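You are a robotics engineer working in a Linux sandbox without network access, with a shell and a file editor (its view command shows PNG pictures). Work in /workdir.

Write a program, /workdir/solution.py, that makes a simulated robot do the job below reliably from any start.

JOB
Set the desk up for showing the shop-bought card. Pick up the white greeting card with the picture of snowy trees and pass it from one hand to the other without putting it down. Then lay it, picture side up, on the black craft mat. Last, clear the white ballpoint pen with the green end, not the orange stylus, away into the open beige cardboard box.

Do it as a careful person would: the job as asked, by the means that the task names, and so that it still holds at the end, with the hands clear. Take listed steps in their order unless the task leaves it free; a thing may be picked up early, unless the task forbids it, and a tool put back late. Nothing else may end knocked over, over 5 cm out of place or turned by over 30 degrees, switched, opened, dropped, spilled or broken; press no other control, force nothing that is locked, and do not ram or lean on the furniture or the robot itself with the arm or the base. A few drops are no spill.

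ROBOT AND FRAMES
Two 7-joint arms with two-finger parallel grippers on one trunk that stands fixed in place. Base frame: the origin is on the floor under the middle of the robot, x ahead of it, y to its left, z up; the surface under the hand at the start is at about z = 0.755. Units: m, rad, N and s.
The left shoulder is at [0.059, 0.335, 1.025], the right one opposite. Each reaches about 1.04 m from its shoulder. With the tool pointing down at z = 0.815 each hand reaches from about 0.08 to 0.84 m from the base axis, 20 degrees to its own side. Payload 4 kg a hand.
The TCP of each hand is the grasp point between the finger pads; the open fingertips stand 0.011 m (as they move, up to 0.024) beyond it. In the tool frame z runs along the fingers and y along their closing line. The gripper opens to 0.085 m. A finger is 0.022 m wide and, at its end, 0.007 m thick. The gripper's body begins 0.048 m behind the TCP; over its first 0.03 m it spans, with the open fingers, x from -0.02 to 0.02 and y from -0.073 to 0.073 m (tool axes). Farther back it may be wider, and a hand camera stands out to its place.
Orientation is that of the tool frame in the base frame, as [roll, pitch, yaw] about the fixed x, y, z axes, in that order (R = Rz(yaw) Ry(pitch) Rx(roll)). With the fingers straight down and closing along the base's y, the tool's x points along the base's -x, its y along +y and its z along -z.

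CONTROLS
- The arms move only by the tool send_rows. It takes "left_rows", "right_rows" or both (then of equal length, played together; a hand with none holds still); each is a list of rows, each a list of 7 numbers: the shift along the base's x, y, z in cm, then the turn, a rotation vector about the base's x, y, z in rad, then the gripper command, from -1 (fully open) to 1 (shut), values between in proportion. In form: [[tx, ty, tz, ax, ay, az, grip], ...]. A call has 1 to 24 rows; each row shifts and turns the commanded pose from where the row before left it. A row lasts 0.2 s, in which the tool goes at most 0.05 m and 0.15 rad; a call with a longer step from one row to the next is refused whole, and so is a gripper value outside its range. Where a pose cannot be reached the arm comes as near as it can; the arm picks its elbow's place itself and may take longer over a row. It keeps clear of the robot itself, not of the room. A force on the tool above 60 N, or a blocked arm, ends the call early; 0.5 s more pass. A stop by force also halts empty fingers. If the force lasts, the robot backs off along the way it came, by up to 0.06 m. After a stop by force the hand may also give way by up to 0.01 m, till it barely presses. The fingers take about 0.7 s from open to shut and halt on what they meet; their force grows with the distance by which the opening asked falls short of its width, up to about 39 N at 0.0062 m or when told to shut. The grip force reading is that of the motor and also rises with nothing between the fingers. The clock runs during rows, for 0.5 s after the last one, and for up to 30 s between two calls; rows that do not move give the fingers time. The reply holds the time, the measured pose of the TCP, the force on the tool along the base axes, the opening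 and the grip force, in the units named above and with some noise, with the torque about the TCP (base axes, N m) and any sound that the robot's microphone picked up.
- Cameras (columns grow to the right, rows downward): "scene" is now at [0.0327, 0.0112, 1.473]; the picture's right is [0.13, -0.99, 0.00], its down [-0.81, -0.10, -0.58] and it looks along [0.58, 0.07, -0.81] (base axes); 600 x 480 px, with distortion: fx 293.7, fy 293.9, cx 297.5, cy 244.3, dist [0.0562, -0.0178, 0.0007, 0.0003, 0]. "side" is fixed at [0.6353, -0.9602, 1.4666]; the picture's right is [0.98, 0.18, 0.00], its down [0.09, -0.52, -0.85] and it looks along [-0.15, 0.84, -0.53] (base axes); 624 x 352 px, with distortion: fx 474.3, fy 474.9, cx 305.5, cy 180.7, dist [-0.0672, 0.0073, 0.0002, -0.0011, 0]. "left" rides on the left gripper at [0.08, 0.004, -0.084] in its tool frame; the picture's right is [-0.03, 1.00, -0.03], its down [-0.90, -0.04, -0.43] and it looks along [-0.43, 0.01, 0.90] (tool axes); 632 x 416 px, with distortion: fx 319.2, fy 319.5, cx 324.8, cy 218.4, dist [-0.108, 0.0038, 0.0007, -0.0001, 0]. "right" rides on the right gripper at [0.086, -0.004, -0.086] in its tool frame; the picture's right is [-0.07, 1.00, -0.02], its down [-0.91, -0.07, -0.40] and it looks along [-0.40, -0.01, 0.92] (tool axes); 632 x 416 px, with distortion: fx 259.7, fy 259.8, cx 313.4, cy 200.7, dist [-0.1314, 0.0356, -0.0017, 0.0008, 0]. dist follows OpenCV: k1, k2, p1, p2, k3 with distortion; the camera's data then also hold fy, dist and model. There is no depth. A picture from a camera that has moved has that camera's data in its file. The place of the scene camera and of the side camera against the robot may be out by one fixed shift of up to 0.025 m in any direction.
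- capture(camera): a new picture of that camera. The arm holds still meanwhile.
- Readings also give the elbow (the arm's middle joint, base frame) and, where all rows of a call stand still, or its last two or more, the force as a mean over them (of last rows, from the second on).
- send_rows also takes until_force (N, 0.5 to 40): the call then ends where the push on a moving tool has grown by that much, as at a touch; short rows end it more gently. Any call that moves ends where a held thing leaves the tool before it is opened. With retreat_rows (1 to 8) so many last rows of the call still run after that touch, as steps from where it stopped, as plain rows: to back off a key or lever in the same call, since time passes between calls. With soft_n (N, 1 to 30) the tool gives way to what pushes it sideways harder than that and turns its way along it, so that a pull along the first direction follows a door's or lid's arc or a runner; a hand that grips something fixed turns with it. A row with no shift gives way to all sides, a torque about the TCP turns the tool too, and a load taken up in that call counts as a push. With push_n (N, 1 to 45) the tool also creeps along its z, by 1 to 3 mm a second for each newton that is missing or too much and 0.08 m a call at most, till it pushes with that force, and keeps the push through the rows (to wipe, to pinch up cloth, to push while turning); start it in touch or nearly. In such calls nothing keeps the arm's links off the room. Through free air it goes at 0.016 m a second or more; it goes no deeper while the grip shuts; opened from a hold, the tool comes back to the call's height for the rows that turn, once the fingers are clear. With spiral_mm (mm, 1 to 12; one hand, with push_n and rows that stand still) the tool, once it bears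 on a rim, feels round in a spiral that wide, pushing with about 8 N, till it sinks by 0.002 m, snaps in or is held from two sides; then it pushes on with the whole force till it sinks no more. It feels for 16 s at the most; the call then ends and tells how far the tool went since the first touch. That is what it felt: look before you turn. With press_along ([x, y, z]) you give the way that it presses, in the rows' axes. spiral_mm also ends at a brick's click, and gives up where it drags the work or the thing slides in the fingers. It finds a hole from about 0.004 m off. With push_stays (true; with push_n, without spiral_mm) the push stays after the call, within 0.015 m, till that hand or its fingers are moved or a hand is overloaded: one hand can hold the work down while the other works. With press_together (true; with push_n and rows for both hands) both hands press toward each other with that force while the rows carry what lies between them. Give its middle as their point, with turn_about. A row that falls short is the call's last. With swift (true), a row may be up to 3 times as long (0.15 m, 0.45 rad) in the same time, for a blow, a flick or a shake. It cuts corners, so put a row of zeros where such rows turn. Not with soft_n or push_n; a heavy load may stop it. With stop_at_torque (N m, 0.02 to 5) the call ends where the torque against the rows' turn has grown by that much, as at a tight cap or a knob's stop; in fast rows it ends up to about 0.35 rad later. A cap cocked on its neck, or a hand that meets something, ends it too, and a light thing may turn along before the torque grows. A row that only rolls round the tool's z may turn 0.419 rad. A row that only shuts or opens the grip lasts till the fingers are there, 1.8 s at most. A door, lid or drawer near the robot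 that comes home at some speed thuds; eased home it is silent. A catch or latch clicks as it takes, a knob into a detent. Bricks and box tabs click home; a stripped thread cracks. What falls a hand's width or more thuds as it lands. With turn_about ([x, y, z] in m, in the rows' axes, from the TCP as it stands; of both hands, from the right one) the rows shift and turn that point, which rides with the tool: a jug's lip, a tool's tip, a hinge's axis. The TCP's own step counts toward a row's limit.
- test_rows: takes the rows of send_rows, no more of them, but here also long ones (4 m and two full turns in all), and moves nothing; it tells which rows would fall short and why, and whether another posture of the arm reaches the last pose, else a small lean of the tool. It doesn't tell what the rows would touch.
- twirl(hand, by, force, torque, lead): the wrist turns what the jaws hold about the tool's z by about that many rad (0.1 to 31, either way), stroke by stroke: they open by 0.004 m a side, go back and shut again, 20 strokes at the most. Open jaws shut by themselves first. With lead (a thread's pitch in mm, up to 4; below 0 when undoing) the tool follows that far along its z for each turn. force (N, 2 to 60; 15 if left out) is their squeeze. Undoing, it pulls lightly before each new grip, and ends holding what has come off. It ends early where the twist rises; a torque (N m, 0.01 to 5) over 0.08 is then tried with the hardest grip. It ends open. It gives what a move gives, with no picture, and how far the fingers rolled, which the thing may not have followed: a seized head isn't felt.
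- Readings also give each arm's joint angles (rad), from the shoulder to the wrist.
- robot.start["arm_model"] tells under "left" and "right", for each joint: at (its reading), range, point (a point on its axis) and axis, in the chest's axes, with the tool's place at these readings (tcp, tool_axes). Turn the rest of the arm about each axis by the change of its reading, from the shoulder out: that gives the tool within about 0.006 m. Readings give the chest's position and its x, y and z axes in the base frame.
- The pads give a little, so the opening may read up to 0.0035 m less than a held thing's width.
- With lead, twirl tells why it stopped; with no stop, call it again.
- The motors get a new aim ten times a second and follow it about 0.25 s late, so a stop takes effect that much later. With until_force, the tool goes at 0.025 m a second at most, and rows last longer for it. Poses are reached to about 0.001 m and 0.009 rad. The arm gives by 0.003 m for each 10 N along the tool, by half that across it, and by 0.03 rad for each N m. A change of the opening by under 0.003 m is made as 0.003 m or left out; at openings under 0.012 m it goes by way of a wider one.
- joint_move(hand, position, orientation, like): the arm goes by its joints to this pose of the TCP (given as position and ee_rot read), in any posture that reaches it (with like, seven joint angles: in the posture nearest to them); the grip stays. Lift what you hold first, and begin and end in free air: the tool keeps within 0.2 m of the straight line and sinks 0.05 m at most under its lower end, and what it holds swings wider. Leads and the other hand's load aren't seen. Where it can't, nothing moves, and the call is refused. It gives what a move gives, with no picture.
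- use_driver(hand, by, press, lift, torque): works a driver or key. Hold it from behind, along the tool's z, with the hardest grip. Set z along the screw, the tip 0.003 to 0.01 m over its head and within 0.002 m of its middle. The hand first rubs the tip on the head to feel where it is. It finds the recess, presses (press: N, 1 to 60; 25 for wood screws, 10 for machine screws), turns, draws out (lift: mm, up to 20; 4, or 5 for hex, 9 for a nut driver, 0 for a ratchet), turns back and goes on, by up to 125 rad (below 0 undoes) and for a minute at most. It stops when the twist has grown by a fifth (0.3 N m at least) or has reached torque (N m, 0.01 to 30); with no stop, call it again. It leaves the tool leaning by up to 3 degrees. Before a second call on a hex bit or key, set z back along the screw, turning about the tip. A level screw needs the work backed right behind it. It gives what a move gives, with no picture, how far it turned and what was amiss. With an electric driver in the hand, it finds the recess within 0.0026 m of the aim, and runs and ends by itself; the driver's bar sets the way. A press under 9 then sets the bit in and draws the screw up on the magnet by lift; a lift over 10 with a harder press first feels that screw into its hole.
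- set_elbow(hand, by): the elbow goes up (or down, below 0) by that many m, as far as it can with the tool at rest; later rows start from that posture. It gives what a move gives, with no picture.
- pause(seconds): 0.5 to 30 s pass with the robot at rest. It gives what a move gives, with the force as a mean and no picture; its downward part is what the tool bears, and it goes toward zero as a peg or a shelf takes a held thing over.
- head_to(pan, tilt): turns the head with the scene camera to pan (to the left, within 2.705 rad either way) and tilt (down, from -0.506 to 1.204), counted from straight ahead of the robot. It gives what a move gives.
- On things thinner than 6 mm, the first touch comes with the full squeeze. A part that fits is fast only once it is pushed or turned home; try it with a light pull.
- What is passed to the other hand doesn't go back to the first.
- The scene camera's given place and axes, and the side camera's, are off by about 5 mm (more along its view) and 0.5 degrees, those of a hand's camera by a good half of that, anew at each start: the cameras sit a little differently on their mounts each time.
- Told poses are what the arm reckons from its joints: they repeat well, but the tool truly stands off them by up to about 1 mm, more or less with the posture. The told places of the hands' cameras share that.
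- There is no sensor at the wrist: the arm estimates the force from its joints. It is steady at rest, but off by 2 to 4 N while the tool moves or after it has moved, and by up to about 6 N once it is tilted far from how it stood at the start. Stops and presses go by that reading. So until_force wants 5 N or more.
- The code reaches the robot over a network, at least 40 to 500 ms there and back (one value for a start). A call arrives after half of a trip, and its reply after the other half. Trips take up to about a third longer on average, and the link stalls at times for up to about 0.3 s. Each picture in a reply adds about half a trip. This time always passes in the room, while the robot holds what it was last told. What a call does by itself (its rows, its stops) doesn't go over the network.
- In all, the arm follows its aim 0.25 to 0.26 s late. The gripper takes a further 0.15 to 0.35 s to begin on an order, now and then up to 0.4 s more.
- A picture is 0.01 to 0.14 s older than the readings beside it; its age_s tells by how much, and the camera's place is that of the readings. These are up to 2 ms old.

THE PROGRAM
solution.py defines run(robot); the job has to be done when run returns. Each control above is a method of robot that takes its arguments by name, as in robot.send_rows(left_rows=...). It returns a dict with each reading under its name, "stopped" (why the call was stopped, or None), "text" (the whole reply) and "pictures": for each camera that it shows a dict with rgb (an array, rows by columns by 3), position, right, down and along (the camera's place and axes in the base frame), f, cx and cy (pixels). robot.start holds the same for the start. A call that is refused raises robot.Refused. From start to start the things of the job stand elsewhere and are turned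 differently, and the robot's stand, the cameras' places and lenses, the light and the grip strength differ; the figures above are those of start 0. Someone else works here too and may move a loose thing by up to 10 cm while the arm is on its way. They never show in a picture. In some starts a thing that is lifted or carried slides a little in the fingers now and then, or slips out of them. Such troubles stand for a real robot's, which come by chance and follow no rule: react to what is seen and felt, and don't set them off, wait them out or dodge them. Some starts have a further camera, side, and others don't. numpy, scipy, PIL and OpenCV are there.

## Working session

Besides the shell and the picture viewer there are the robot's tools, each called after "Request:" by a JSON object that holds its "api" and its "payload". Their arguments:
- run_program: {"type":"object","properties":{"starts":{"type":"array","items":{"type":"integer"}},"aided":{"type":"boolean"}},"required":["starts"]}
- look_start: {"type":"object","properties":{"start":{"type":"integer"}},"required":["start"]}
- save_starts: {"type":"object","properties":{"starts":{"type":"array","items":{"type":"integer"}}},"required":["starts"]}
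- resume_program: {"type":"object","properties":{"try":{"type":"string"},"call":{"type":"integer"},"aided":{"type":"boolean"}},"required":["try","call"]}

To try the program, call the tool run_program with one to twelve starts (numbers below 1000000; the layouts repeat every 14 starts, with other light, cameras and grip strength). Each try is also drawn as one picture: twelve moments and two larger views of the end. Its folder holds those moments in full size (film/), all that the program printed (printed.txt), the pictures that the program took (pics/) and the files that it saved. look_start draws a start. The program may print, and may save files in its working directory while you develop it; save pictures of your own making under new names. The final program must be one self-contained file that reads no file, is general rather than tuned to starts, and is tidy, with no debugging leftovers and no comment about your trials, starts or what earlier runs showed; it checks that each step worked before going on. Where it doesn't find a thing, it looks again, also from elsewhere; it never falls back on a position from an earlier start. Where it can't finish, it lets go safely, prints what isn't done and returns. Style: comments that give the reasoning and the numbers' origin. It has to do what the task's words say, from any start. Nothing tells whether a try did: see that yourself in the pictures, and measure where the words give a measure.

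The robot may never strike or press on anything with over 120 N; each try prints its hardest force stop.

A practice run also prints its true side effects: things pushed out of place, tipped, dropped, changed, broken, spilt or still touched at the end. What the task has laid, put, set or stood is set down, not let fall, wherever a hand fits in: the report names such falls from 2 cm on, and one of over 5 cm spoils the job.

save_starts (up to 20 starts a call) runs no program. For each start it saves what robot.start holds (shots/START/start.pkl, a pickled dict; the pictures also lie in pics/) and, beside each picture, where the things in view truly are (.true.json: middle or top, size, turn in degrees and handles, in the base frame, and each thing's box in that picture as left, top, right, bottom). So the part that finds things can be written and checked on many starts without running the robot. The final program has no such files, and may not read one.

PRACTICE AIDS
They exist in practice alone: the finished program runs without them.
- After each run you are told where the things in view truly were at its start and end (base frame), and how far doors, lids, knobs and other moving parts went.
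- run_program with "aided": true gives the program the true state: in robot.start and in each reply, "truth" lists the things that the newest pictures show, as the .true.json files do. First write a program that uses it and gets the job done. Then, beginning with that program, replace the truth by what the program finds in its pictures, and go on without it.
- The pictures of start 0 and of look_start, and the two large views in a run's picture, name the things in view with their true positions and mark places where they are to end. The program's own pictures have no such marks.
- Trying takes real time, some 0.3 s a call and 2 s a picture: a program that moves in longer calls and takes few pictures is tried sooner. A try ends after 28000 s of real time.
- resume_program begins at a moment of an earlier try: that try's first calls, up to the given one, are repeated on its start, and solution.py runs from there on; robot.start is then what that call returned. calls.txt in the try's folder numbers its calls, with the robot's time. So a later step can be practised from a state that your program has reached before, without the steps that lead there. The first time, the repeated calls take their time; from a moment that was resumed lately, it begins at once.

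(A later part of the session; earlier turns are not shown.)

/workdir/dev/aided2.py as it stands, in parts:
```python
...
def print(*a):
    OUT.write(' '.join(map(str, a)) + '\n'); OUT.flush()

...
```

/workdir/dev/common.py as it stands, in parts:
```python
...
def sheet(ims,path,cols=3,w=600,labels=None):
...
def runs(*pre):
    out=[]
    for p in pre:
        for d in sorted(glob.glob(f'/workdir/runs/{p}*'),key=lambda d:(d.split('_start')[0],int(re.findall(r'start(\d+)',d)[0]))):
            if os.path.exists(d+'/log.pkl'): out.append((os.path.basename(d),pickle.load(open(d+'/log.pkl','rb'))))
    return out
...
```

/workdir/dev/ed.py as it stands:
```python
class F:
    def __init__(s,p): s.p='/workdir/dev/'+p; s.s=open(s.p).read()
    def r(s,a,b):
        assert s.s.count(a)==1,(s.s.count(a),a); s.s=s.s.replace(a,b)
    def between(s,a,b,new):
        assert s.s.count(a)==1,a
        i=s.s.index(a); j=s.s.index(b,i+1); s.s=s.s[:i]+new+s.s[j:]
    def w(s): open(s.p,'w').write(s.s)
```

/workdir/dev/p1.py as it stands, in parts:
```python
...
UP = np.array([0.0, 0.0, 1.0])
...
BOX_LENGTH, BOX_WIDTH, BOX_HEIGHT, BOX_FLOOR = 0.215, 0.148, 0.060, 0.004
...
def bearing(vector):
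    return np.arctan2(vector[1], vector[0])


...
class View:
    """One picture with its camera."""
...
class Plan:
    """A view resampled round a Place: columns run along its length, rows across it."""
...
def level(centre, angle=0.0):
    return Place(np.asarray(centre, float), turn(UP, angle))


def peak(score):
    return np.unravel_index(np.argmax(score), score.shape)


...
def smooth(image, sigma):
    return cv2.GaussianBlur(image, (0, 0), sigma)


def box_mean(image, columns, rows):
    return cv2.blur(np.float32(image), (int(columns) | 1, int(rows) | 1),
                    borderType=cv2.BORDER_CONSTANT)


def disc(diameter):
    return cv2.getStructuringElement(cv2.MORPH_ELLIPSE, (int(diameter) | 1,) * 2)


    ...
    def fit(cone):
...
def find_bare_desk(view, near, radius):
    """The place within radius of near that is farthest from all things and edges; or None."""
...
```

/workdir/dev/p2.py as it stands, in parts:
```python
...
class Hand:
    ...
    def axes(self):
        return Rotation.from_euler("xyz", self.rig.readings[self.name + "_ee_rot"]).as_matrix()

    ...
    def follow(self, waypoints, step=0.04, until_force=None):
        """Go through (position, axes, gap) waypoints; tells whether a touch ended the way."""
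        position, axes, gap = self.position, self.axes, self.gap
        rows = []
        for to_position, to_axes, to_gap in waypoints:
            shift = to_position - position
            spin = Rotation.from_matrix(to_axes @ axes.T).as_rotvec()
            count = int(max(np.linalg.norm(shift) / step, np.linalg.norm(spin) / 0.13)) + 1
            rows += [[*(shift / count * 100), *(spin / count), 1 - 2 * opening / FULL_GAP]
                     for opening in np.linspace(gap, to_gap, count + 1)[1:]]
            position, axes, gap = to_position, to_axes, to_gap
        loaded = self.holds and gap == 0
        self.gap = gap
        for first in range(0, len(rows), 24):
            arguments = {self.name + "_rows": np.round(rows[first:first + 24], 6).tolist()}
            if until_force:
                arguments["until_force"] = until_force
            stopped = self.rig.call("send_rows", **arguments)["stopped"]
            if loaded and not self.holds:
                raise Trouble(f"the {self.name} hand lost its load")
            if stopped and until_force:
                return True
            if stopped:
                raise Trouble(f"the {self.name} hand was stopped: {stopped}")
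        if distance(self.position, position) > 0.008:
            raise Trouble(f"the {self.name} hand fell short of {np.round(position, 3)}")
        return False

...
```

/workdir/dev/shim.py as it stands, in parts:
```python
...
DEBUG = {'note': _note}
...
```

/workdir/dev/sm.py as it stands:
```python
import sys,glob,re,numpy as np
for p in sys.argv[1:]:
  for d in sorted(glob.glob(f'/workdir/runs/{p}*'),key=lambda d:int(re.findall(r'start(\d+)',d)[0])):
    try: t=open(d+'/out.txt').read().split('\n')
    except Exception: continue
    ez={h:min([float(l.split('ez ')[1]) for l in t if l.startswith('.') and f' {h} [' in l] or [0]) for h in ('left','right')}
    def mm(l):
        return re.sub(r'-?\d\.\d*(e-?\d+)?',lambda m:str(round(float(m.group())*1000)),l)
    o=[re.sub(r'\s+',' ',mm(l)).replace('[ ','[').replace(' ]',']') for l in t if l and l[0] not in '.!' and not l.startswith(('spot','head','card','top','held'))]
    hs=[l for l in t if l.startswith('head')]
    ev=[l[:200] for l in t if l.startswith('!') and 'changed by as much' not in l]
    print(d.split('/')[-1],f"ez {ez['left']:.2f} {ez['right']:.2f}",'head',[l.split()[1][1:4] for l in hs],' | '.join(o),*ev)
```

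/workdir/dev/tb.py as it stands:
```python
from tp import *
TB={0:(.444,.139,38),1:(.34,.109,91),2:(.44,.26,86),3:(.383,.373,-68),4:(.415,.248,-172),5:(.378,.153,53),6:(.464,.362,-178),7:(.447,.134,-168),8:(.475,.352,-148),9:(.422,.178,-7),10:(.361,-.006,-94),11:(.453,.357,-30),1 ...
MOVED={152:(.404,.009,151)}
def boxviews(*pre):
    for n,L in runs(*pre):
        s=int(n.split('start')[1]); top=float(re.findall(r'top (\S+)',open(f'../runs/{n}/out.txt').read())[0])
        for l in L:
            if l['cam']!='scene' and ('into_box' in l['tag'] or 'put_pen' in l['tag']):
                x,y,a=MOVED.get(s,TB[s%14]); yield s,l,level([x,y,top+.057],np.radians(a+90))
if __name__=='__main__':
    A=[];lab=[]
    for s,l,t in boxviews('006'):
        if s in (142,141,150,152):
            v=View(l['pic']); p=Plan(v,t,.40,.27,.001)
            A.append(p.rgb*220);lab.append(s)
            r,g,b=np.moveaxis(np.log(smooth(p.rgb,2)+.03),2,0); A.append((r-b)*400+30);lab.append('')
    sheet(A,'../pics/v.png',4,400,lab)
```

Request:
{"api": "run_program", "payload": {"starts": [152,142,158,164,161,160]}}

```text
start 152: the program ran to its end; ended at 190 s after 84 calls; force stops 0; side effects: none; picture: runs/007_start152/film.png
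truly, at the start (base frame, m): winter card middle [0.702, -0.197, 0.852], turned -69.0 degrees; craft mat middle [0.803, 0.1, 0.755], turned -89.0 degrees; ballpoint pen middle [0.587, -0.003, 0.758], turned 1.0 degrees; card box middle [0.434, 0.066, 0.784], turned 152.0 degrees; cover of the winter card middle [0.702, -0.197, 0.852], turned to -0.0 degrees (shut 0.0, open 170.0); pen pot middle [0.699, -0.194, 0.802], turned -70.0 degrees; paper sheet middle [0.677, 0.352, 0.755], its own corners [[0.653, 0.478, 0.753], [0.552, 0.382, 0.753], [0.701, 0.226, 0.756], [0.802, 0.322, 0.756]], 100% lying open; paper sheet middle [0.68, 0.357, 0.755], its own corners [[0.653, 0.482, 0.754], [0.554, 0.384, 0.754], [0.706, 0.231, 0.757], [0.805, 0.329, 0.757]], 100% lying open
truly, at the end (base frame, m): craft mat middle [0.803, 0.1, 0.755], turned -89.0 degrees; ballpoint pen middle [0.448, 0.079, 0.762], turned -28.0 degrees; card box middle [0.434, 0.066, 0.784], turned 152.0 degrees; paper sheet middle [0.68, 0.357, 0.755], its own corners [[0.653, 0.482, 0.754], [0.554, 0.384, 0.754], [0.706, 0.231, 0.757], [0.805, 0.329, 0.757]], 100% lying open; paper sheet middle [0.677, 0.352, 0.755], its own corners [[0.653, 0.478, 0.753], [0.552, 0.382, 0.753], [0.701, 0.226, 0.756], [0.802, 0.322, 0.756]], 100% lying open
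truly, parts that move: cover of the winter card turns from 0 (shut) to 170 (open) degrees: -0 at the start, -0 to -0 on the way, -0 at the end; press crank turns from 0 (shut) to 1800 (open) degrees: 0 at the start, 0 to 0 on the way, 0 at the end; press cover plate turns from 0 (shut) to 108 (open) degrees: 0 at the start, 0 to 0 on the way, 0 at the end; press bed slides from 0 (shut) to 250 (open) mm: 0 at the start, 0 to 0 on the way, 0 at the end; press roller turns from 0 (shut) to 360 (open) degrees: -0 at the start, -0 to -0 on the way, -0 at the end; pen button slides from 0 (shut) to 4 (open) mm: -0 at the start, -0 to -0 on the way, -0 at the end
The job is done.

start 142: the program ran to its end; ended at 186 s after 84 calls; force stops 0; side effects: none; picture: runs/007_start142/film.png
truly, at the start (base frame, m): craft mat middle [0.806, 0.09, 0.759], turned -93.0 degrees; ballpoint pen middle [0.583, 0.005, 0.762], turned -3.0 degrees; card box middle [0.44, 0.26, 0.786], turned 86.0 degrees
truly, at the end (base frame, m): craft mat middle [0.806, 0.09, 0.759], turned -93.0 degrees; ballpoint pen middle [0.455, 0.258, 0.766], turned -95.0 degrees; card box middle [0.44, 0.26, 0.786], turned 86.0 degrees; press cover plate middle [0.771, -0.598, 0.8], turned to 0.0 degrees (shut 0.0, open 108.0); press bed middle [0.773, -0.597, 0.792], slid to 0.0 (shut 0.0, open 0.25); paper sheet middle [0.704, 0.356, 0.76], its own corners [[0.688, 0.484, 0.758], [0.581, 0.393, 0.758], [0.721, 0.229, 0.761], [0.827, 0.319, 0.761]], 100% lying open; paper sheet middle [0.701, 0.352, 0.759], its own corners [[0.687, 0.48, 0.758], [0.579, 0.392, 0.758], [0.715, 0.224, 0.761], [0.823, 0.312, 0.761]], 100% lying open
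truly, parts that move: press cover plate turns from 0 (shut) to 108 (open) degrees: 0 at the start, 0 to 0 on the way, 0 at the end; press bed slides from 0 (shut) to 250 (open) mm: 0 at the start, 0 to 0 on the way, 0 at the end; cover of the winter card turns from 0 (shut) to 170 (open) degrees: -0 at the start, -0 to -0 on the way, -0 at the end; press crank turns from 0 (shut) to 1800 (open) degrees: 0 at the start, 0 to 0 on the way, 0 at the end; roller bearings slides from 0 (shut) to 3 (open) mm: -0 at the start, -0 to -0 on the way, -0 at the end; press roller turns from 0 (shut) to 360 (open) degrees: -0 at the start, -0 to -0 on the way, -0 at the end; pen button slides from 0 (shut) to 4 (open) mm: -0 at the start, -0 to -0 on the way, -0 at the end
The job is done.

start 158: the program ran to its end; ended at 192 s after 84 calls; force stops 0; side effects: none; picture: runs/007_start158/film.png
truly, at the start (base frame, m): winter card middle [0.758, -0.113, 0.868], turned 61.0 degrees; craft mat middle [0.811, 0.201, 0.769], turned -83.0 degrees; ballpoint pen middle [0.606, 0.078, 0.773], turned 7.0 degrees; card box middle [0.415, 0.248, 0.796], turned -172.0 degrees
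truly, at the end (base frame, m): craft mat middle [0.811, 0.201, 0.769], turned -83.0 degrees; ballpoint pen middle [0.418, 0.256, 0.776], turned 8.0 degrees; card box middle [0.415, 0.248, 0.796], turned -172.0 degrees; paper sheet middle [0.665, 0.445, 0.77], its own corners [[0.627, 0.568, 0.768], [0.538, 0.46, 0.768], [0.703, 0.322, 0.771], [0.793, 0.429, 0.771]], 100% lying open; paper sheet middle [0.663, 0.44, 0.77], its own corners [[0.627, 0.563, 0.768], [0.536, 0.458, 0.768], [0.699, 0.316, 0.771], [0.79, 0.422, 0.771]], 100% lying open
truly, parts that move: cover of the winter card turns from 0 (shut) to 170 (open) degrees: -0 at the start, -0 to -0 on the way, -0 at the end; press crank turns from 0 (shut) to 1800 (open) degrees: 0 at the start, 0 to 0 on the way, 0 at the end; press cover plate turns from 0 (shut) to 108 (open) degrees: 0 at the start, 0 to 0 on the way, 0 at the end; press bed slides from 0 (shut) to 250 (open) mm: 0 at the start, 0 to 0 on the way, 0 at the end; pen button slides from 0 (shut) to 4 (open) mm: -0 at the start, -0 to -0 on the way, -0 at the end
The job is done.

start 164: the program ran to its end; ended at 156 s after 82 calls; force stops 0; side effects: none; picture: runs/007_start164/film.png
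truly, at the start (base frame, m): winter card middle [0.668, -0.218, 0.846], turned -109.0 degrees; craft mat middle [0.761, 0.091, 0.753], turned -90.0 degrees; ballpoint pen middle [0.542, -0.006, 0.756], turned 0.0 degrees; card box middle [0.361, -0.006, 0.784], turned -94.0 degrees; cover of the winter card middle [0.668, -0.218, 0.847], turned to -0.0 degrees (shut 0.0, open 170.0); pen pot middle [0.668, -0.218, 0.799], turned -109.0 degrees; gift tag middle [0.736, -0.085, 0.761], turned -124.0 degrees
truly, at the end (base frame, m): craft mat middle [0.761, 0.091, 0.753], turned -90.0 degrees; ballpoint pen middle [0.37, -0.006, 0.761], turned -94.0 degrees; card box middle [0.361, -0.006, 0.784], turned -94.0 degrees; paper sheet middle [0.646, 0.351, 0.754], its own corners [[0.623, 0.478, 0.752], [0.521, 0.382, 0.752], [0.669, 0.225, 0.755], [0.77, 0.32, 0.755]], 100% lying open; paper sheet middle [0.643, 0.347, 0.754], its own corners [[0.622, 0.474, 0.752], [0.519, 0.38, 0.752], [0.663, 0.22, 0.755], [0.767, 0.313, 0.755]], 100% lying open; press cover plate middle [0.76, -0.598, 0.794], turned to 0.0 degrees (shut 0.0, open 108.0); press bed middle [0.763, -0.597, 0.786], slid to 0.0 (shut 0.0, open 0.25); floating hinge of the press cover middle [0.763, -0.663, 0.794], slid to -0.0003 (shut 0.0, open 0.001)
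truly, parts that move: cover of the winter card turns from 0 (shut) to 170 (open) degrees: -0 at the start, -0 to -0 on the way, -0 at the end; press cover plate turns from 0 (shut) to 108 (open) degrees: 0 at the start, 0 to 0 on the way, 0 at the end; press bed slides from 0 (shut) to 250 (open) mm: 0 at the start, 0 to 0 on the way, 0 at the end; floating hinge of the press cover slides from 0 (shut) to 1 (open) mm: -0.3 at the start, -0.3 to -0.3 on the way, -0.3 at the end; press crank turns from 0 (shut) to 1800 (open) degrees: 0 at the start, 0 to 0 on the way, 0 at the end; press roller turns from 0 (shut) to 360 (open) degrees: -0 at the start, -0 to -0 on the way, -0 at the end; pen button slides from 0 (shut) to 4 (open) mm: -0 at the start, -0 to -0 on the way, -0 at the end
The job is done.

start 161: the program ran to its end; ended at 168 s after 80 calls; force stops 0; side effects: none; picture: runs/007_start161/film.png
truly, at the start (base frame, m): winter card middle [0.676, -0.275, 0.865], turned 51.0 degrees; craft mat middle [0.8, 0.027, 0.762], turned -94.0 degrees; ballpoint pen middle [0.576, -0.056, 0.765], turned -4.0 degrees; card box middle [0.447, 0.134, 0.792], turned -168.0 degrees; cover of the winter card middle [0.676, -0.275, 0.866], turned to -0.0 degrees (shut 0.0, open 170.0); pen pot middle [0.678, -0.27, 0.813], turned -95.0 degrees; gift tag middle [0.765, -0.148, 0.77], turned -127.0 degrees; paper sheet middle [0.698, 0.289, 0.762], its own corners [[0.685, 0.417, 0.761], [0.576, 0.331, 0.761], [0.71, 0.161, 0.764], [0.82, 0.248, 0.764]], 100% lying open; paper sheet middle [0.701, 0.294, 0.763], its own corners [[0.686, 0.421, 0.761], [0.578, 0.332, 0.761], [0.716, 0.166, 0.764], [0.824, 0.255, 0.764]], 100% lying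 open
truly, at the end (base frame, m): craft mat middle [0.8, 0.027, 0.762], turned -94.0 degrees; ballpoint pen middle [0.449, 0.135, 0.77], turned 11.0 degrees; card box middle [0.447, 0.134, 0.792], turned -168.0 degrees; press cover plate middle [0.757, -0.661, 0.803], turned to 0.0 degrees (shut 0.0, open 108.0); press bed middle [0.759, -0.66, 0.795], slid to 0.0 (shut 0.0, open 0.25); pen pot middle [0.678, -0.27, 0.813], turned -95.0 degrees; paper sheet middle [0.701, 0.294, 0.763], its own corners [[0.686, 0.421, 0.761], [0.578, 0.332, 0.761], [0.716, 0.166, 0.764], [0.824, 0.255, 0.764]], 100% lying open; paper sheet middle [0.698, 0.289, 0.762], its own corners [[0.685, 0.417, 0.761], [0.576, 0.331, 0.761], [0.71, 0.161, 0.764], [0.82, 0.248, 0.764]], 100% lying open
truly, parts that move: cover of the winter card turns from 0 (shut) to 170 (open) degrees: -0 at the start, -0 to -0 on the way, -0 at the end; press cover plate turns from 0 (shut) to 108 (open) degrees: 0 at the start, 0 to 0 on the way, 0 at the end; press bed slides from 0 (shut) to 250 (open) mm: 0 at the start, 0 to 0 on the way, 0 at the end; press crank turns from 0 (shut) to 1800 (open) degrees: 0 at the start, 0 to 0 on the way, 0 at the end; roller bearings slides from 0 (shut) to 3 (open) mm: -0 at the start, -0 to -0 on the way, -0 at the end; press roller turns from 0 (shut) to 360 (open) degrees: -0 at the start, -0 to -0 on the way, -0 at the end; pen button slides from 0 (shut) to 4 (open) mm: -0 at the start, -0 to -0 on the way, -0 at the end
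The job is done.

start 160: the program ran to its end; ended at 267 s after 161 calls; force stops 0; side effects: none; picture: runs/007_start160/film.png
truly, at the start (base frame, m): craft mat middle [0.763, -0.026, 0.758], turned -96.0 degrees; ballpoint pen middle [0.535, -0.099, 0.761], turned -6.0 degrees; card box middle [0.464, 0.362, 0.787], turned -178.0 degrees; cover of the winter card middle [0.642, -0.308, 0.862], turned to -0.0 degrees (shut 0.0, open 170.0); pen pot middle [0.64, -0.308, 0.809], turned -90.0 degrees; gift tag middle [0.72, -0.199, 0.766], turned -130.0 degrees; gift tag middle [0.803, -0.18, 0.764], turned -137.0 degrees
truly, at the end (base frame, m): craft mat middle [0.763, -0.026, 0.758], turned -96.0 degrees; ballpoint pen middle [0.538, -0.101, 0.761], turned -7.0 degrees; card box middle [0.464, 0.362, 0.787], turned -178.0 degrees; pen pot middle [0.64, -0.308, 0.809], turned -90.0 degrees; press cover plate middle [0.69, -0.711, 0.799], turned to 0.0 degrees (shut 0.0, open 108.0); press bed middle [0.693, -0.711, 0.791], slid to 0.0 (shut 0.0, open 0.25)
truly, parts that move: cover of the winter card turns from 0 (shut) to 170 (open) degrees: -0 at the start, -0 to -0 on the way, -0 at the end; press cover plate turns from 0 (shut) to 108 (open) degrees: 0 at the start, 0 to 0 on the way, 0 at the end; press bed slides from 0 (shut) to 250 (open) mm: 0 at the start, 0 to 0 on the way, 0 at the end; floating hinge of the press cover slides from 0 (shut) to 1 (open) mm: -0.3 at the start, -0.3 to -0.3 on the way, -0.3 at the end; press crank turns from 0 (shut) to 1800 (open) degrees: 0 at the start, 0 to 0 on the way, 0 at the end; roller bearings slides from 0 (shut) to 3 (open) mm: -0 at the start, -0 to -0 on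 the way, -0 at the end; press roller turns from 0 (shut) to 360 (open) degrees: -0 at the start, -0 to -0 on the way, -0 at the end; pen button slides from 0 (shut) to 4 (open) mm: -0 at the start, -0 to -0 on the way, -0 at the end
Setback: the box did not show from close by.
Setback: the box did not show from close by.
Setback: the box did not show from close by.
Setback: the box did not show from close by.
Setback: the box did not show from close by.
Setback: the box did not show from close by.
Setback: the box did not show from close by.
Setback: the box did not show from close by.
Setback: the box did not show from close by.
Setback: the box did not show from close by.
Not done: put the pen in the box.
```

```bash
cd /workdir/dev; python3 sm.py 007; for s in 152 158 161; do grep -h ' right \[' ../runs/007_start$s/out.txt | cut -c1-200 | sed 's/, /,/g; s/send_rows//; s/ w .* q / q /; s/right//' | sed -n 5,18p; done
```

```text
007_start142 ez 1.15 1.14 head ['.92', '.92', '.83'] stayed 656 | laid [-1 -5 2] 1000 | pen [582 1 762] [0, 850] | pen [583 1 762] [240, 760] | box [441 261 818] 450 | box [467 259 818] 407 | box [451 260 818] 423 | box [451 258 818] 352 | box None 252 | slid 0 108 | box [447 261 818] 508 | pen in [451 259 766] [0, 930]
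007_start152 ez 1.18 1.13 head ['.89', '.89', '.78'] stayed 624 | laid [-3 -7 2] 1000 | pen [588 -3 758] [320, 860] | pen [588 -4 758] [0, 750] | box [436 64 813] 418 | box [450 88 813] 320 | box [446 81 813] 320 | box None 267 | box None 226 | slid 2 139 | box [436 64 813] 504 | pen in [447 79 762] [0, 930]
007_start158 ez 1.19 1.18 head ['.89', '.89', '.76'] stayed 646 | laid [0 -5 0] 1000 | pen [608 74 773] [0, 900] | pen [608 75 773] [0, 750] | box [415 256 828] 475 | box [416 254 828] 435 | box [416 252 828] 338 | box [416 254 828] 332 | slid 2 112 | box [413 256 828] 572 | pen in [418 252 777] [910]
007_start160 ez 1.18 1.17 head ['.92', '.92', '.83'] stayed 668 | laid [-1 -5 -1] 1000 | pen [535 -101 761] [0, 870] | pen [535 -102 761] [0, 760] | box [468 376 817] 299 | box None 209 | SETBACK the box did not show from close by | box [468 376 817] 311 | box None 226 | SETBACK the box did not show from close by | box [468 374 817] 297 | box None 228 | SETBACK the box did not show from close by | box [468 376 817] 278 | box None 225 | SETBACK the box did not show from close by | box [468 374 817] 306 | box None 217 | SETBACK the box did not show from close by | box [468 374 817] 277 | box None 226 | SETBACK the box did not show from close by | box [468 376 817] 294 | box None 185 | SETBACK the box did not show from close by | box [468 376 817] 294 | box None 214 | SETBACK the box did not show from close by | box [468 374 817] 288 | box None 224 | SETBACK the box did not show from close by | box [468 376 817] 284 | box None 200 | SETBACK the box did not show from close by
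007_start161 ez 1.17 1.17 head ['.92', '.92', '.81'] stayed 660 | laid [0 -5 0] 1000 | pen [576 -59 766] [360, 910] | pen [576 -60 766] [300, 800] | box [447 132 821] 412 | box [450 135 821] 340 | box None 226 | slid 0 109 | box [452 137 821] 518 | pen in [452 132 770] [380, 900]
007_start164 ez 1.17 1.14 head ['.92', '.92', '.83'] stayed 641 | laid [-2 -7 0] 1000 | pen [541 -12 758] [0, 910] | pen [541 -11 758] [0, 780] | box [364 -3 813] 496 | box [356 -2 813] 278 | box None 236 | slid 0 102 | box [334 -1 813] 557 | box [330 -2 813] 492 | pen in [364 -2 762] [890]
. 15 50.2 look_at/measure_card   [0.5863,-0.3327,0.9486] q [-1.176,0.885,-0.997,2.026,-1.093,0.368,0.763] ez 1.2951
. 18 56.2 lift_elbow/pick_card set_elbow  [0.5863,-0.3332,0.9481] q [-0.593,0.609,-0.08,2.047,-1.524,0.984,1.011] ez 1.3699
. 19 58.0 pick_card/do   [0.6541,-0.3562,0.9435] q [-0.71,1.115,-0.202,1.52,-1.391,1.464,1.04] ez 1.211
. 20 59.2 lift_elbow/pick_card set_elbow  [0.6539,-0.356,0.9433] q [-0.71,1.114,-0.202,1.525,-1.395,1.461,1.042] ez 1.2121
. 21 60.9 pick_card/do   [0.6547,-0.355,0.8537] q [-0.695,1.302,-0.178,1.442,-1.389,1.463,1.15] ez 1.137
. 23 63.5 lift_elbow/pick_card set_elbow  [0.6546,-0.3554,0.8543] q [-0.696,1.3,-0.178,1.449,-1.393,1.459,1.154] ez 1.139
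. 24 65.8 pick_card/do   [0.694,-0.286,0.8544] q [-0.581,1.311,-0.243,1.442,-1.487,1.353,1.166] ez 1.1341
. 26 69.2 grip/pick_card   [0.6945,-0.2864,0.855] q [-0.579,1.311,-0.241,1.433,-1.482,1.356,1.157] ez 1.1339
. 27 71.1 rise_to/pass_card   [0.6942,-0.2868,0.9428] q [-0.586,1.122,-0.25,1.518,-1.497,1.353,1.056] ez 1.2091
. 28 72.5 lift_elbow/pass_card set_elbow  [0.6943,-0.2868,0.9427] q [-0.517,1.108,-0.129,1.522,-1.569,1.44,1.059] ez 1.2131
. 29 75.2 pass_card/do   [0.6503,-0.0364,0.9439] q [-0.141,1.045,-0.344,1.944,-2.204,1.229,1.606] ez 1.238
. 35 89.2 grip/pass_card   [0.6502,-0.0362,0.9442] q [-0.141,1.045,-0.344,1.944,-2.203,1.229,1.604] ez 1.238
. 36 91.3 back_off/pass_card   [0.5986,-0.1097,0.9445] q [-0.293,1.014,-0.274,2.119,-2.049,1.354,1.653] ez 1.2481
. 38 98.2 look_at/lay_card   [0.5921,-0.0697,1.0157] q [0.367,0.353,0.084,1.754,-0.674,0.531,-0.576] ez 1.42
. 15 50.2 look_at/measure_card   [0.6414,-0.2447,0.9575] q [-0.99,1.033,-1.218,1.969,-0.712,0.005,0.3] ez 1.246
. 18 58.0 lift_elbow/pick_card set_elbow  [0.6407,-0.2445,0.9568] q [-0.363,0.611,-0.129,1.993,-1.726,0.822,0.976] ez 1.3699
. 19 59.7 pick_card/do   [0.6327,-0.2207,0.9581] q [-0.309,0.946,-0.127,2.241,-2.3,1.517,1.672] ez 1.2718
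. 20 60.9 lift_elbow/pick_card set_elbow  [0.6328,-0.2204,0.9581] q [-0.311,0.948,-0.127,2.239,-2.299,1.518,1.672] ez 1.2709
. 21 63.4 pick_card/do   [0.6326,-0.2222,0.8705] q [-0.293,1.208,-0.099,2.154,-2.281,1.646,1.801] ez 1.175
. 23 66.1 lift_elbow/pick_card set_elbow  [0.6327,-0.222,0.8705] q [-0.293,1.208,-0.099,2.154,-2.281,1.646,1.801] ez 1.175
. 24 68.5 pick_card/do   [0.6974,-0.1736,0.8688] q [-0.182,1.201,-0.169,1.97,-2.421,1.487,1.705] ez 1.1779
. 26 71.8 grip/pick_card   [0.6973,-0.1739,0.8689] q [-0.182,1.201,-0.168,1.97,-2.421,1.487,1.705] ez 1.1781
. 27 73.7 rise_to/pass_card   [0.6974,-0.1741,0.9586] q [-0.202,0.967,-0.204,2.054,-2.442,1.363,1.616] ez 1.2649
. 28 75.2 lift_elbow/pass_card set_elbow  [0.6974,-0.1739,0.9587] q [-0.079,0.951,-0.033,2.059,-2.468,1.452,1.51] ez 1.2691
. 29 78.2 pass_card/do   [0.6498,0.0246,0.9581] q [0.091,1.016,-0.084,1.742,-2.051,1.325,1.264] ez 1.2471
. 35 90.3 grip/pass_card   [0.6497,0.0241,0.9578] q [0.091,1.014,-0.082,1.744,-2.051,1.323,1.264] ez 1.247
. 36 93.3 back_off/pass_card   [0.6148,-0.0584,0.9583] q [-0.054,0.979,-0.03,1.885,-1.911,1.454,1.316] ez 1.2599
. 38 99.5 look_at/lay_card   [0.641,0.0315,1.0329] q [0.798,0.545,0.534,1.445,-0.799,0.707,-0.712] ez 1.383
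. 15 45.9 look_at/measure_card   [0.5594,-0.4092,0.9581] q [-1.299,0.822,-0.88,1.946,-0.89,0.62,0.628] ez 1.3149
. 18 50.0 lift_elbow/pick_card set_elbow  [0.5594,-0.4094,0.9578] q [-0.993,0.653,-0.377,1.957,-1.213,0.929,0.869] ez 1.36
. 19 51.5 pick_card/do   [0.5458,-0.3805,0.9517] q [-1.223,1.107,-0.607,2.231,-1.686,1.047,1.728] ez 1.2162
. 20 53.4 lift_elbow/pick_card set_elbow  [0.5457,-0.38,0.9514] q [-0.848,0.97,-0.094,2.243,-1.744,1.508,1.653] ez 1.2629
. 21 54.8 pick_card/do   [0.5464,-0.3804,0.8662] q [-0.838,1.218,-0.077,2.149,-1.731,1.539,1.805] ez 1.1698
. 23 56.9 lift_elbow/pick_card set_elbow  [0.5463,-0.3804,0.8667] q [-0.838,1.216,-0.075,2.15,-1.733,1.538,1.803] ez 1.171
. 24 58.9 pick_card/do   [0.612,-0.334,0.8663] q [-0.688,1.216,-0.175,2.066,-1.916,1.464,1.752] ez 1.172
. 26 61.4 grip/pick_card   [0.6114,-0.3345,0.8663] q [-0.689,1.216,-0.173,2.068,-1.916,1.464,1.754] ez 1.172
. 27 63.0 rise_to/pass_card   [0.6112,-0.3347,0.9513] q [-0.7,0.981,-0.197,2.157,-1.937,1.414,1.616] ez 1.26
. 28 64.3 lift_elbow/pass_card set_elbow  [0.6114,-0.3346,0.9511] q [-0.583,0.965,-0.038,2.161,-1.963,1.536,1.567] ez 1.2651
. 29 66.9 pass_card/do   [0.6518,-0.0639,0.9504] q [-0.169,1.061,-0.176,1.653,-1.719,1.34,1.171] ez 1.2311
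. 35 78.9 grip/pass_card   [0.6517,-0.0642,0.9508] q [-0.159,1.056,-0.157,1.656,-1.728,1.349,1.168] ez 1.2329
. 36 80.7 back_off/pass_card   [0.6243,-0.1504,0.9507] q [-0.307,1.037,-0.103,1.712,-1.59,1.464,1.178] ez 1.24
. 38 86.0 look_at/lay_card   [0.6383,-0.1177,1.0242] q [0.506,0.436,0.492,1.639,-0.937,0.775,-0.305] ez 1.4051
```

```bash
cd /workdir/dev; grep -h ' left \[' ../runs/006_start152/out.txt | sed 's/, /,/g; s/send_rows//; s/ q .*//; s/left//' | tail -19 | head -13; sed -i 's/MOVED.get(s,/MOVED.get(n,/; s/MOVED={152:/MOVED={"006_start152":/; s/yield s,l,/yield n[1:3]+n[9:],l,/' tb.py; cat > t1.py <<'E'
from tb import *
A=[];lab=[]
L=dict(runs('006_start152'))['006_start152']
for l in L[-4:-1]: A.append(l['pic']['rgb']);lab.append(f"{l['n']} {l['tag']}")
for f in sorted(glob.glob('../runs/006_start152/film/*'))[9:10]: A.append(cv2.imread(f)[100:-60,:,::-1]); lab.append(f[-12:])
B=list(boxviews('007'))
for k,idx in (('07160',(0,1)),('07152',(1,3,4)),('07164',(1,2,3))):
    b=[x for x in B if x[0]==k]
    for i in idx: A.append(Plan(View(b[i][1]['pic']),b[i][2],.4,.27,.001).rgb*220); lab.append(k)
sheet(A,'../pics/v.png',4,400,lab)
E
python3 t1.py
```

```text
. 41 106.3 let_card_down/lay_card   [0.7109,0.2316,0.932] w 0.0347 0.0851 F [4.3,-2.6,1.2]
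. 44 110.1 rise_to/withdraw   [0.7107,0.2317,0.9433] w 0.0347 0.0851 F [3.9,-2.5,1.6]
. 45 113.0 park/withdraw joint_move  [0.4501,0.5303,1.0497] w 0.0347 0.0851 F [3.4,-1.4,0.4]
. 51 132.0 measure_pen/pick_pen   [0.5775,-0.0022,0.899] w 0.0851 0.0851 F [0.4,-0.4,0.4]
. 53 135.6 measure_pen/pick_pen   [0.588,-0.0039,0.8869] w 0.0453 0.0851 F [1.2,-1.6,-0.1]
. 54 139.2 measure_pen/pick_pen   [0.5879,-0.0038,0.8186] w 0.0453 0.0851 F [-0.2,0.0,1.4]
. 56 142.6 pick_pen/do   [0.5886,-0.0032,0.7983] w 0.0281 0.0851 F [-0.2,0.6,1.0]
. 57 146.3 touch_down/pick_pen   [0.5892,-0.0036,0.7773] w 0.0281 0.0851 F [-0.5,0.3,1.1]
. 58 147.4 pick_pen/do   [0.5889,-0.0034,0.7778] w 0.0281 0.0851 F [-0.9,-2.1,1.8]
. 59 149.0 grip/pick_pen   [0.5888,-0.0035,0.7777] w 0.0092 0.0851 F [-1.0,-2.2,1.7]
. 60 151.1 rise_to/put_pen   [0.5882,-0.0032,0.8836] w 0.0092 0.0851 F [0.1,-0.5,0.1]
. 61 153.3 look_at/look_into_box   [0.4019,0.0417,0.9628] w 0.0092 0.0851 F [1.6,-1.7,0.2]
. 63 155.8 set_pen_down/put_pen   [0.4078,0.0066,0.8578] w 0.0092 0.0851 F [2.1,1.3,0.4]
```

View /workdir/pics/v.png

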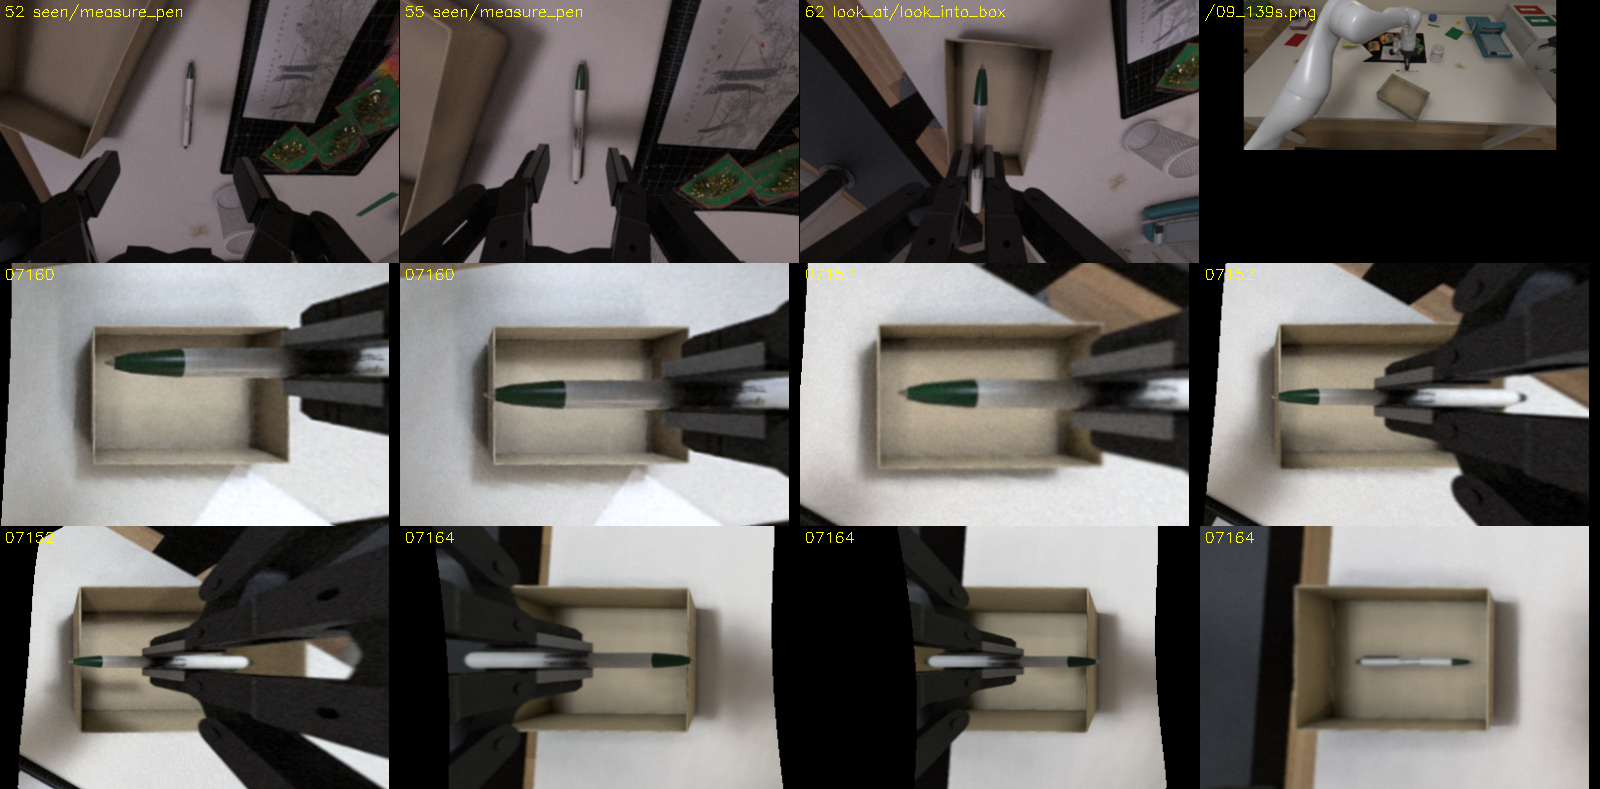

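```bash
cd /workdir/dev; python3 - <<'E'
from ed import F
f=F('p1.py')
f.between('def find_box(','def find_bare_desk(','''def sharp_edges(plan, step):
    """How plain (0 to 1) an edge runs across the plan's length, and one along it.

    What is as steep when blurred further is the soft edge of a shadow, and is taken off.
    """
    image = np.sqrt(plan.rgb + 0.05)  # evens out the grain between light and dark
    within = cv2.erode(np.uint8(plan.inside), disc(7))
    edges = []
    for axis, run in ((1, (1, 0.02 / step)), (0, (0.02 / step, 1))):
        slope = box_mean(np.gradient(image, axis=axis), *run)
        steep = np.linalg.norm(smooth(slope, 0.7) - smooth(slope, 2.5), axis=2)
        edges.append(smooth(np.clip(steep / 0.03, 0, 1), 1) * within)
    return edges


def find_box(view, near, radius, step=0.002):
    """The beige box, by the edges of its rim (in the plane of near) and of its floor; or None."""
    def facing_walls(edges, size, axis):
        """The mean of the two walls round each cell, for a size within 8 % of the usual one."""
        halves = range(round(0.46 * size / step), round(0.54 * size / step) + 1)
        return np.max([np.roll(edges, half, axis) + np.roll(edges, -half, axis)
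                       - 3 * abs(2 * half * step / size - 1) ** 1.5
                       for half in halves], axis=0) / 2

    def best_at(centre, angle, reach):
        extent = 2 * reach + 1.2 * BOX_LENGTH
        rim, floor = (Plan(view, level(centre - depth * UP, angle), extent, extent, step)
                      for depth in (0, BOX_HEIGHT - BOX_FLOOR))
        red, green, blue = np.moveaxis(np.log(smooth(rim.rgb, 1) + 0.03), 2, 0)
        # Cardboard lacks blue; most wood lacks green as well.
        beige = (red - blue > 0.08) & (red - green < 1.1 * (green - blue)) & (red > green - 0.05)
        length, width = 0.9 * BOX_LENGTH / step, 0.9 * BOX_WIDTH / step
        filled = np.minimum(box_mean(beige & (red > -1.6), length, width) / 0.6, 1)
        ends, sides = ((2 * upper + lower) / 3
                       for upper, lower in zip(sharp_edges(rim, step), sharp_edges(floor, step)))
        score = (filled * facing_walls(box_mean(ends, 1, width), BOX_LENGTH, 1)
                 * facing_walls(box_mean(sides, length, 1), BOX_WIDTH, 0))
        best = peak(score * (np.linalg.norm(rim.points - centre, axis=2) < reach))
        return score[best], rim.points[best], angle

    _, centre, angle = max((best_at(near.centre, radians(degrees), radius)
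                            for degrees in range(0, 180, 4)), key=lambda fit: fit[0])
    score, centre, angle = max((best_at(centre, angle + radians(degrees), 0.04)
                                for degrees in range(-3, 4)), key=lambda fit: fit[0])
    DEBUG['box'] = score
    return level(centre, angle) if score > 0.05 else None


''')
f.w()
E
cat > tb2.py <<'E'
from tb import *
from multiprocessing import Pool
cv2.setNumThreads(1)
B=[(k,l,t,'H') for k,l,t in boxviews(*(sys.argv[1:] or ['005','006','007']))]
B=[b for i,b in enumerate(B) if b[0]!='07160' or sum(x[0]=='07160' for x in B[:i])<4]
for n,L in runs(*(sys.argv[1:] or ['005','006','007'])):
    s=int(n.split('start')[1]); top=float(re.findall(r'top (\S+)',open(f'../runs/{n}/out.txt').read())[0]); x,y,a=TB[s%14]
    B.append((n[1:3]+n[9:],L[0],level([x,y,top+.057],np.radians(a+90)),'S'))
def one(i):
    k,l,t,c=B[i]; v=View(l['pic']); t0=time.time()
    p=find_box(v,level([.33,0,t.centre[2]]),.62,.004) if c=='S' else find_box(v,level(t.centre+[.02,.01,0]),.13)
    sc=DEBUG['box']; e=p and np.round((p.centre-t.centre)@t.axes*1e3)[:2].astype(int); dt=time.time()-t0
    o=f"{c}{'' if c=='S' else round((l['state']['left_position'][2]-t.centre[2])*100)}:{sc:.2f} "+(f"{e[0]},{e[1]},{(np.degrees(bearing(p.axes[:,0])-bearing(t.axes[:,0]))+90)%180-90:.0f}" if p else 'NONE')
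    if c=='S':
        q=(t.centre-.02*UP-v.eye)@v.axes.T; u=(int(v.middle[0]+v.focal[0]*q[0]/q[2]),int(v.middle[1]+v.focal[1]*q[1]/q[2]))
        cv2.circle(v.rgb,u,int(.15*v.focal[0]/q[2]),(.9,.9,.9),-1); find_box(v,level([.33,0,t.centre[2]]),.62,.004); o+=f" false {DEBUG['box']:.2f} {dt:.0f}s"
    return o
with Pool(os.cpu_count()) as P: O=P.map(one,range(len(B)))
for k in dict.fromkeys(b[0] for b in B): print(k,' | '.join(o for o,b in zip(O,B) if b[0]==k).replace('0.','.'))
E
nproc; time python3 tb2.py
```

```text
2
051000 H15:.56 -7,-2,1 | H15:.59 -1,2,-1 | S:.42 5,-11,-1 false .33 2s
052001 H15:.49 1,0,0 | H15:.51 1,0,-1 | S:.40 291,315,31 false .40 2s
053002 H15:.30 23,-4,-3 | H15:.30 9,-4,0 | S:.46 206,350,-23 false .46 2s
054003 H15:.32 -27,6,2 | H15:.29 4,-25,-84 | S:.44 -1,21,0 false .35 2s
055004 H15:.41 19,-2,0 | H15:.58 -1,0,1 | S:.43 1,-3,2 false .32 2s
056005 H15:.54 7,0,0 | H15:.58 9,2,1 | S:.46 -13,1,-1 false .40 2s
057006 H15:.30 20,-2,4 | H15:.46 -1,-2,0 | S:.43 -3,5,0 false .32 2s
058007 H15:.50 5,0,0 | H15:.52 5,0,0 | S:.42 247,387,-60 false .42 2s
06140 H15:.45 14,0,1 | H15:.51 14,-2,1 | S:.56 1,0,-1 false .31 2s
06141 H15:.47 -2,-2,-1 | H15:.53 -4,-4,-1 | S:.60 -22,1,0 false .37 2s
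06142 H15:.40 39,1,0 | H15:.48 65,3,0 | S:.57 12,-13,-1 false .36 2s
06143 H15:.49 -2,1,-1 | H15:.53 -4,1,-1 | S:.44 7,11,0 false .37 2s
06144 H15:.46 -2,-1,-1 | H15:.60 -4,1,0 | S:.50 -19,13,1 false .31 2s
06145 H15:.45 4,0,1 | H15:.48 4,-2,2 | S:.52 -11,8,0 false .38 2s
06147 H15:.53 5,2,1 | H15:.59 3,4,1 | S:.49 1,14,0 false .36 2s
06148 H15:.48 3,-4,0 | H15:.55 3,1,0 | S:.48 -4,7,0 false .33 2s
06149 H15:.61 -5,2,0 | H15:.62 4,3,0 | S:.55 -7,0,0 false .28 2s
06150 H15:.41 -9,1,1 | H15:.66 -15,1,0 | S:.70 -11,0,0 false .36 2s
06151 H21:.42 -15,2,-1 | H21:.42 -7,2,0 | S:.48 9,4,0 false .37 2s
06152 H15:.42 -5,3,1 | H15:.41 4,2,1 | S:.54 1,-13,1 false .35 2s
07142 H23:.51 -3,1,0 | H23:.46 -3,1,-1 | H23:.41 -3,1,-1 | H10:.43 -5,1,0 | H5:.42 -5,1,-1 | H23:.57 -3,1,-1 | S:.57 12,-13,-1 false .35 2s
07152 H23:.36 -7,3,0 | H23:.46 -10,3,0 | H23:.40 -4,3,0 | H10:.33 -12,3,-1 | H5:.31 -52,0,4 | H23:.57 -5,2,0 | S:.56 1,-13,1 false .33 2s
07158 H23:.61 -6,1,0 | H23:.58 -2,-3,0 | H10:.43 -8,1,1 | H5:.45 -10,1,0 | H23:.68 0,1,0 | S:.50 2,10,0 false .32 2s
07160 H23:.50 -3,0,0 | H23:.45 -3,2,0 | H23:.49 -3,0,0 | H23:.42 1,0,0 | S:.45 300,302,37 false .45 2s
07161 H23:.56 2,-1,-1 | H10:.45 7,2,0 | H5:.32 -36,-36,89 | H23:.66 1,4,0 | S:.52 -11,30,0 false .36 2s
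07164 H23:.50 -3,1,1 | H10:.34 -21,1,1 | H5:.35 43,1,-1 | H23:.58 -5,1,0 | H23:.54 -1,1,1 | S:.74 1,4,2 false .37 2s
real	1m30.132s
user	2m51.677s
sys	0m0.620s
```

```bash
cd /workdir/dev; cat > t1.py <<'E'
from tb import *
A=[];lab=[]
B=list(boxviews('005','006','007'))
for k,i in (('053002',0),('054003',1),('06140',1),('06150',1),('06151',0),('07152',1)):
    b=[x for x in B if x[0]==k][i]; p=Plan(View(b[1]['pic']),b[2],.32,.22,.002); e=sharp_edges(p,.002)
    r,g,bl=np.moveaxis(np.log(smooth(p.rgb,1)+.03),2,0)
    A+=[p.rgb*220,np.dstack([e[0],e[1],e[1]])*255,(r-bl)*400+30,(r-g-(g-bl))*500+128];lab+=[k]*4
sheet(A,'../pics/v.png',4,320,lab)
E
python3 t1.py
```

```text
(no output)
```

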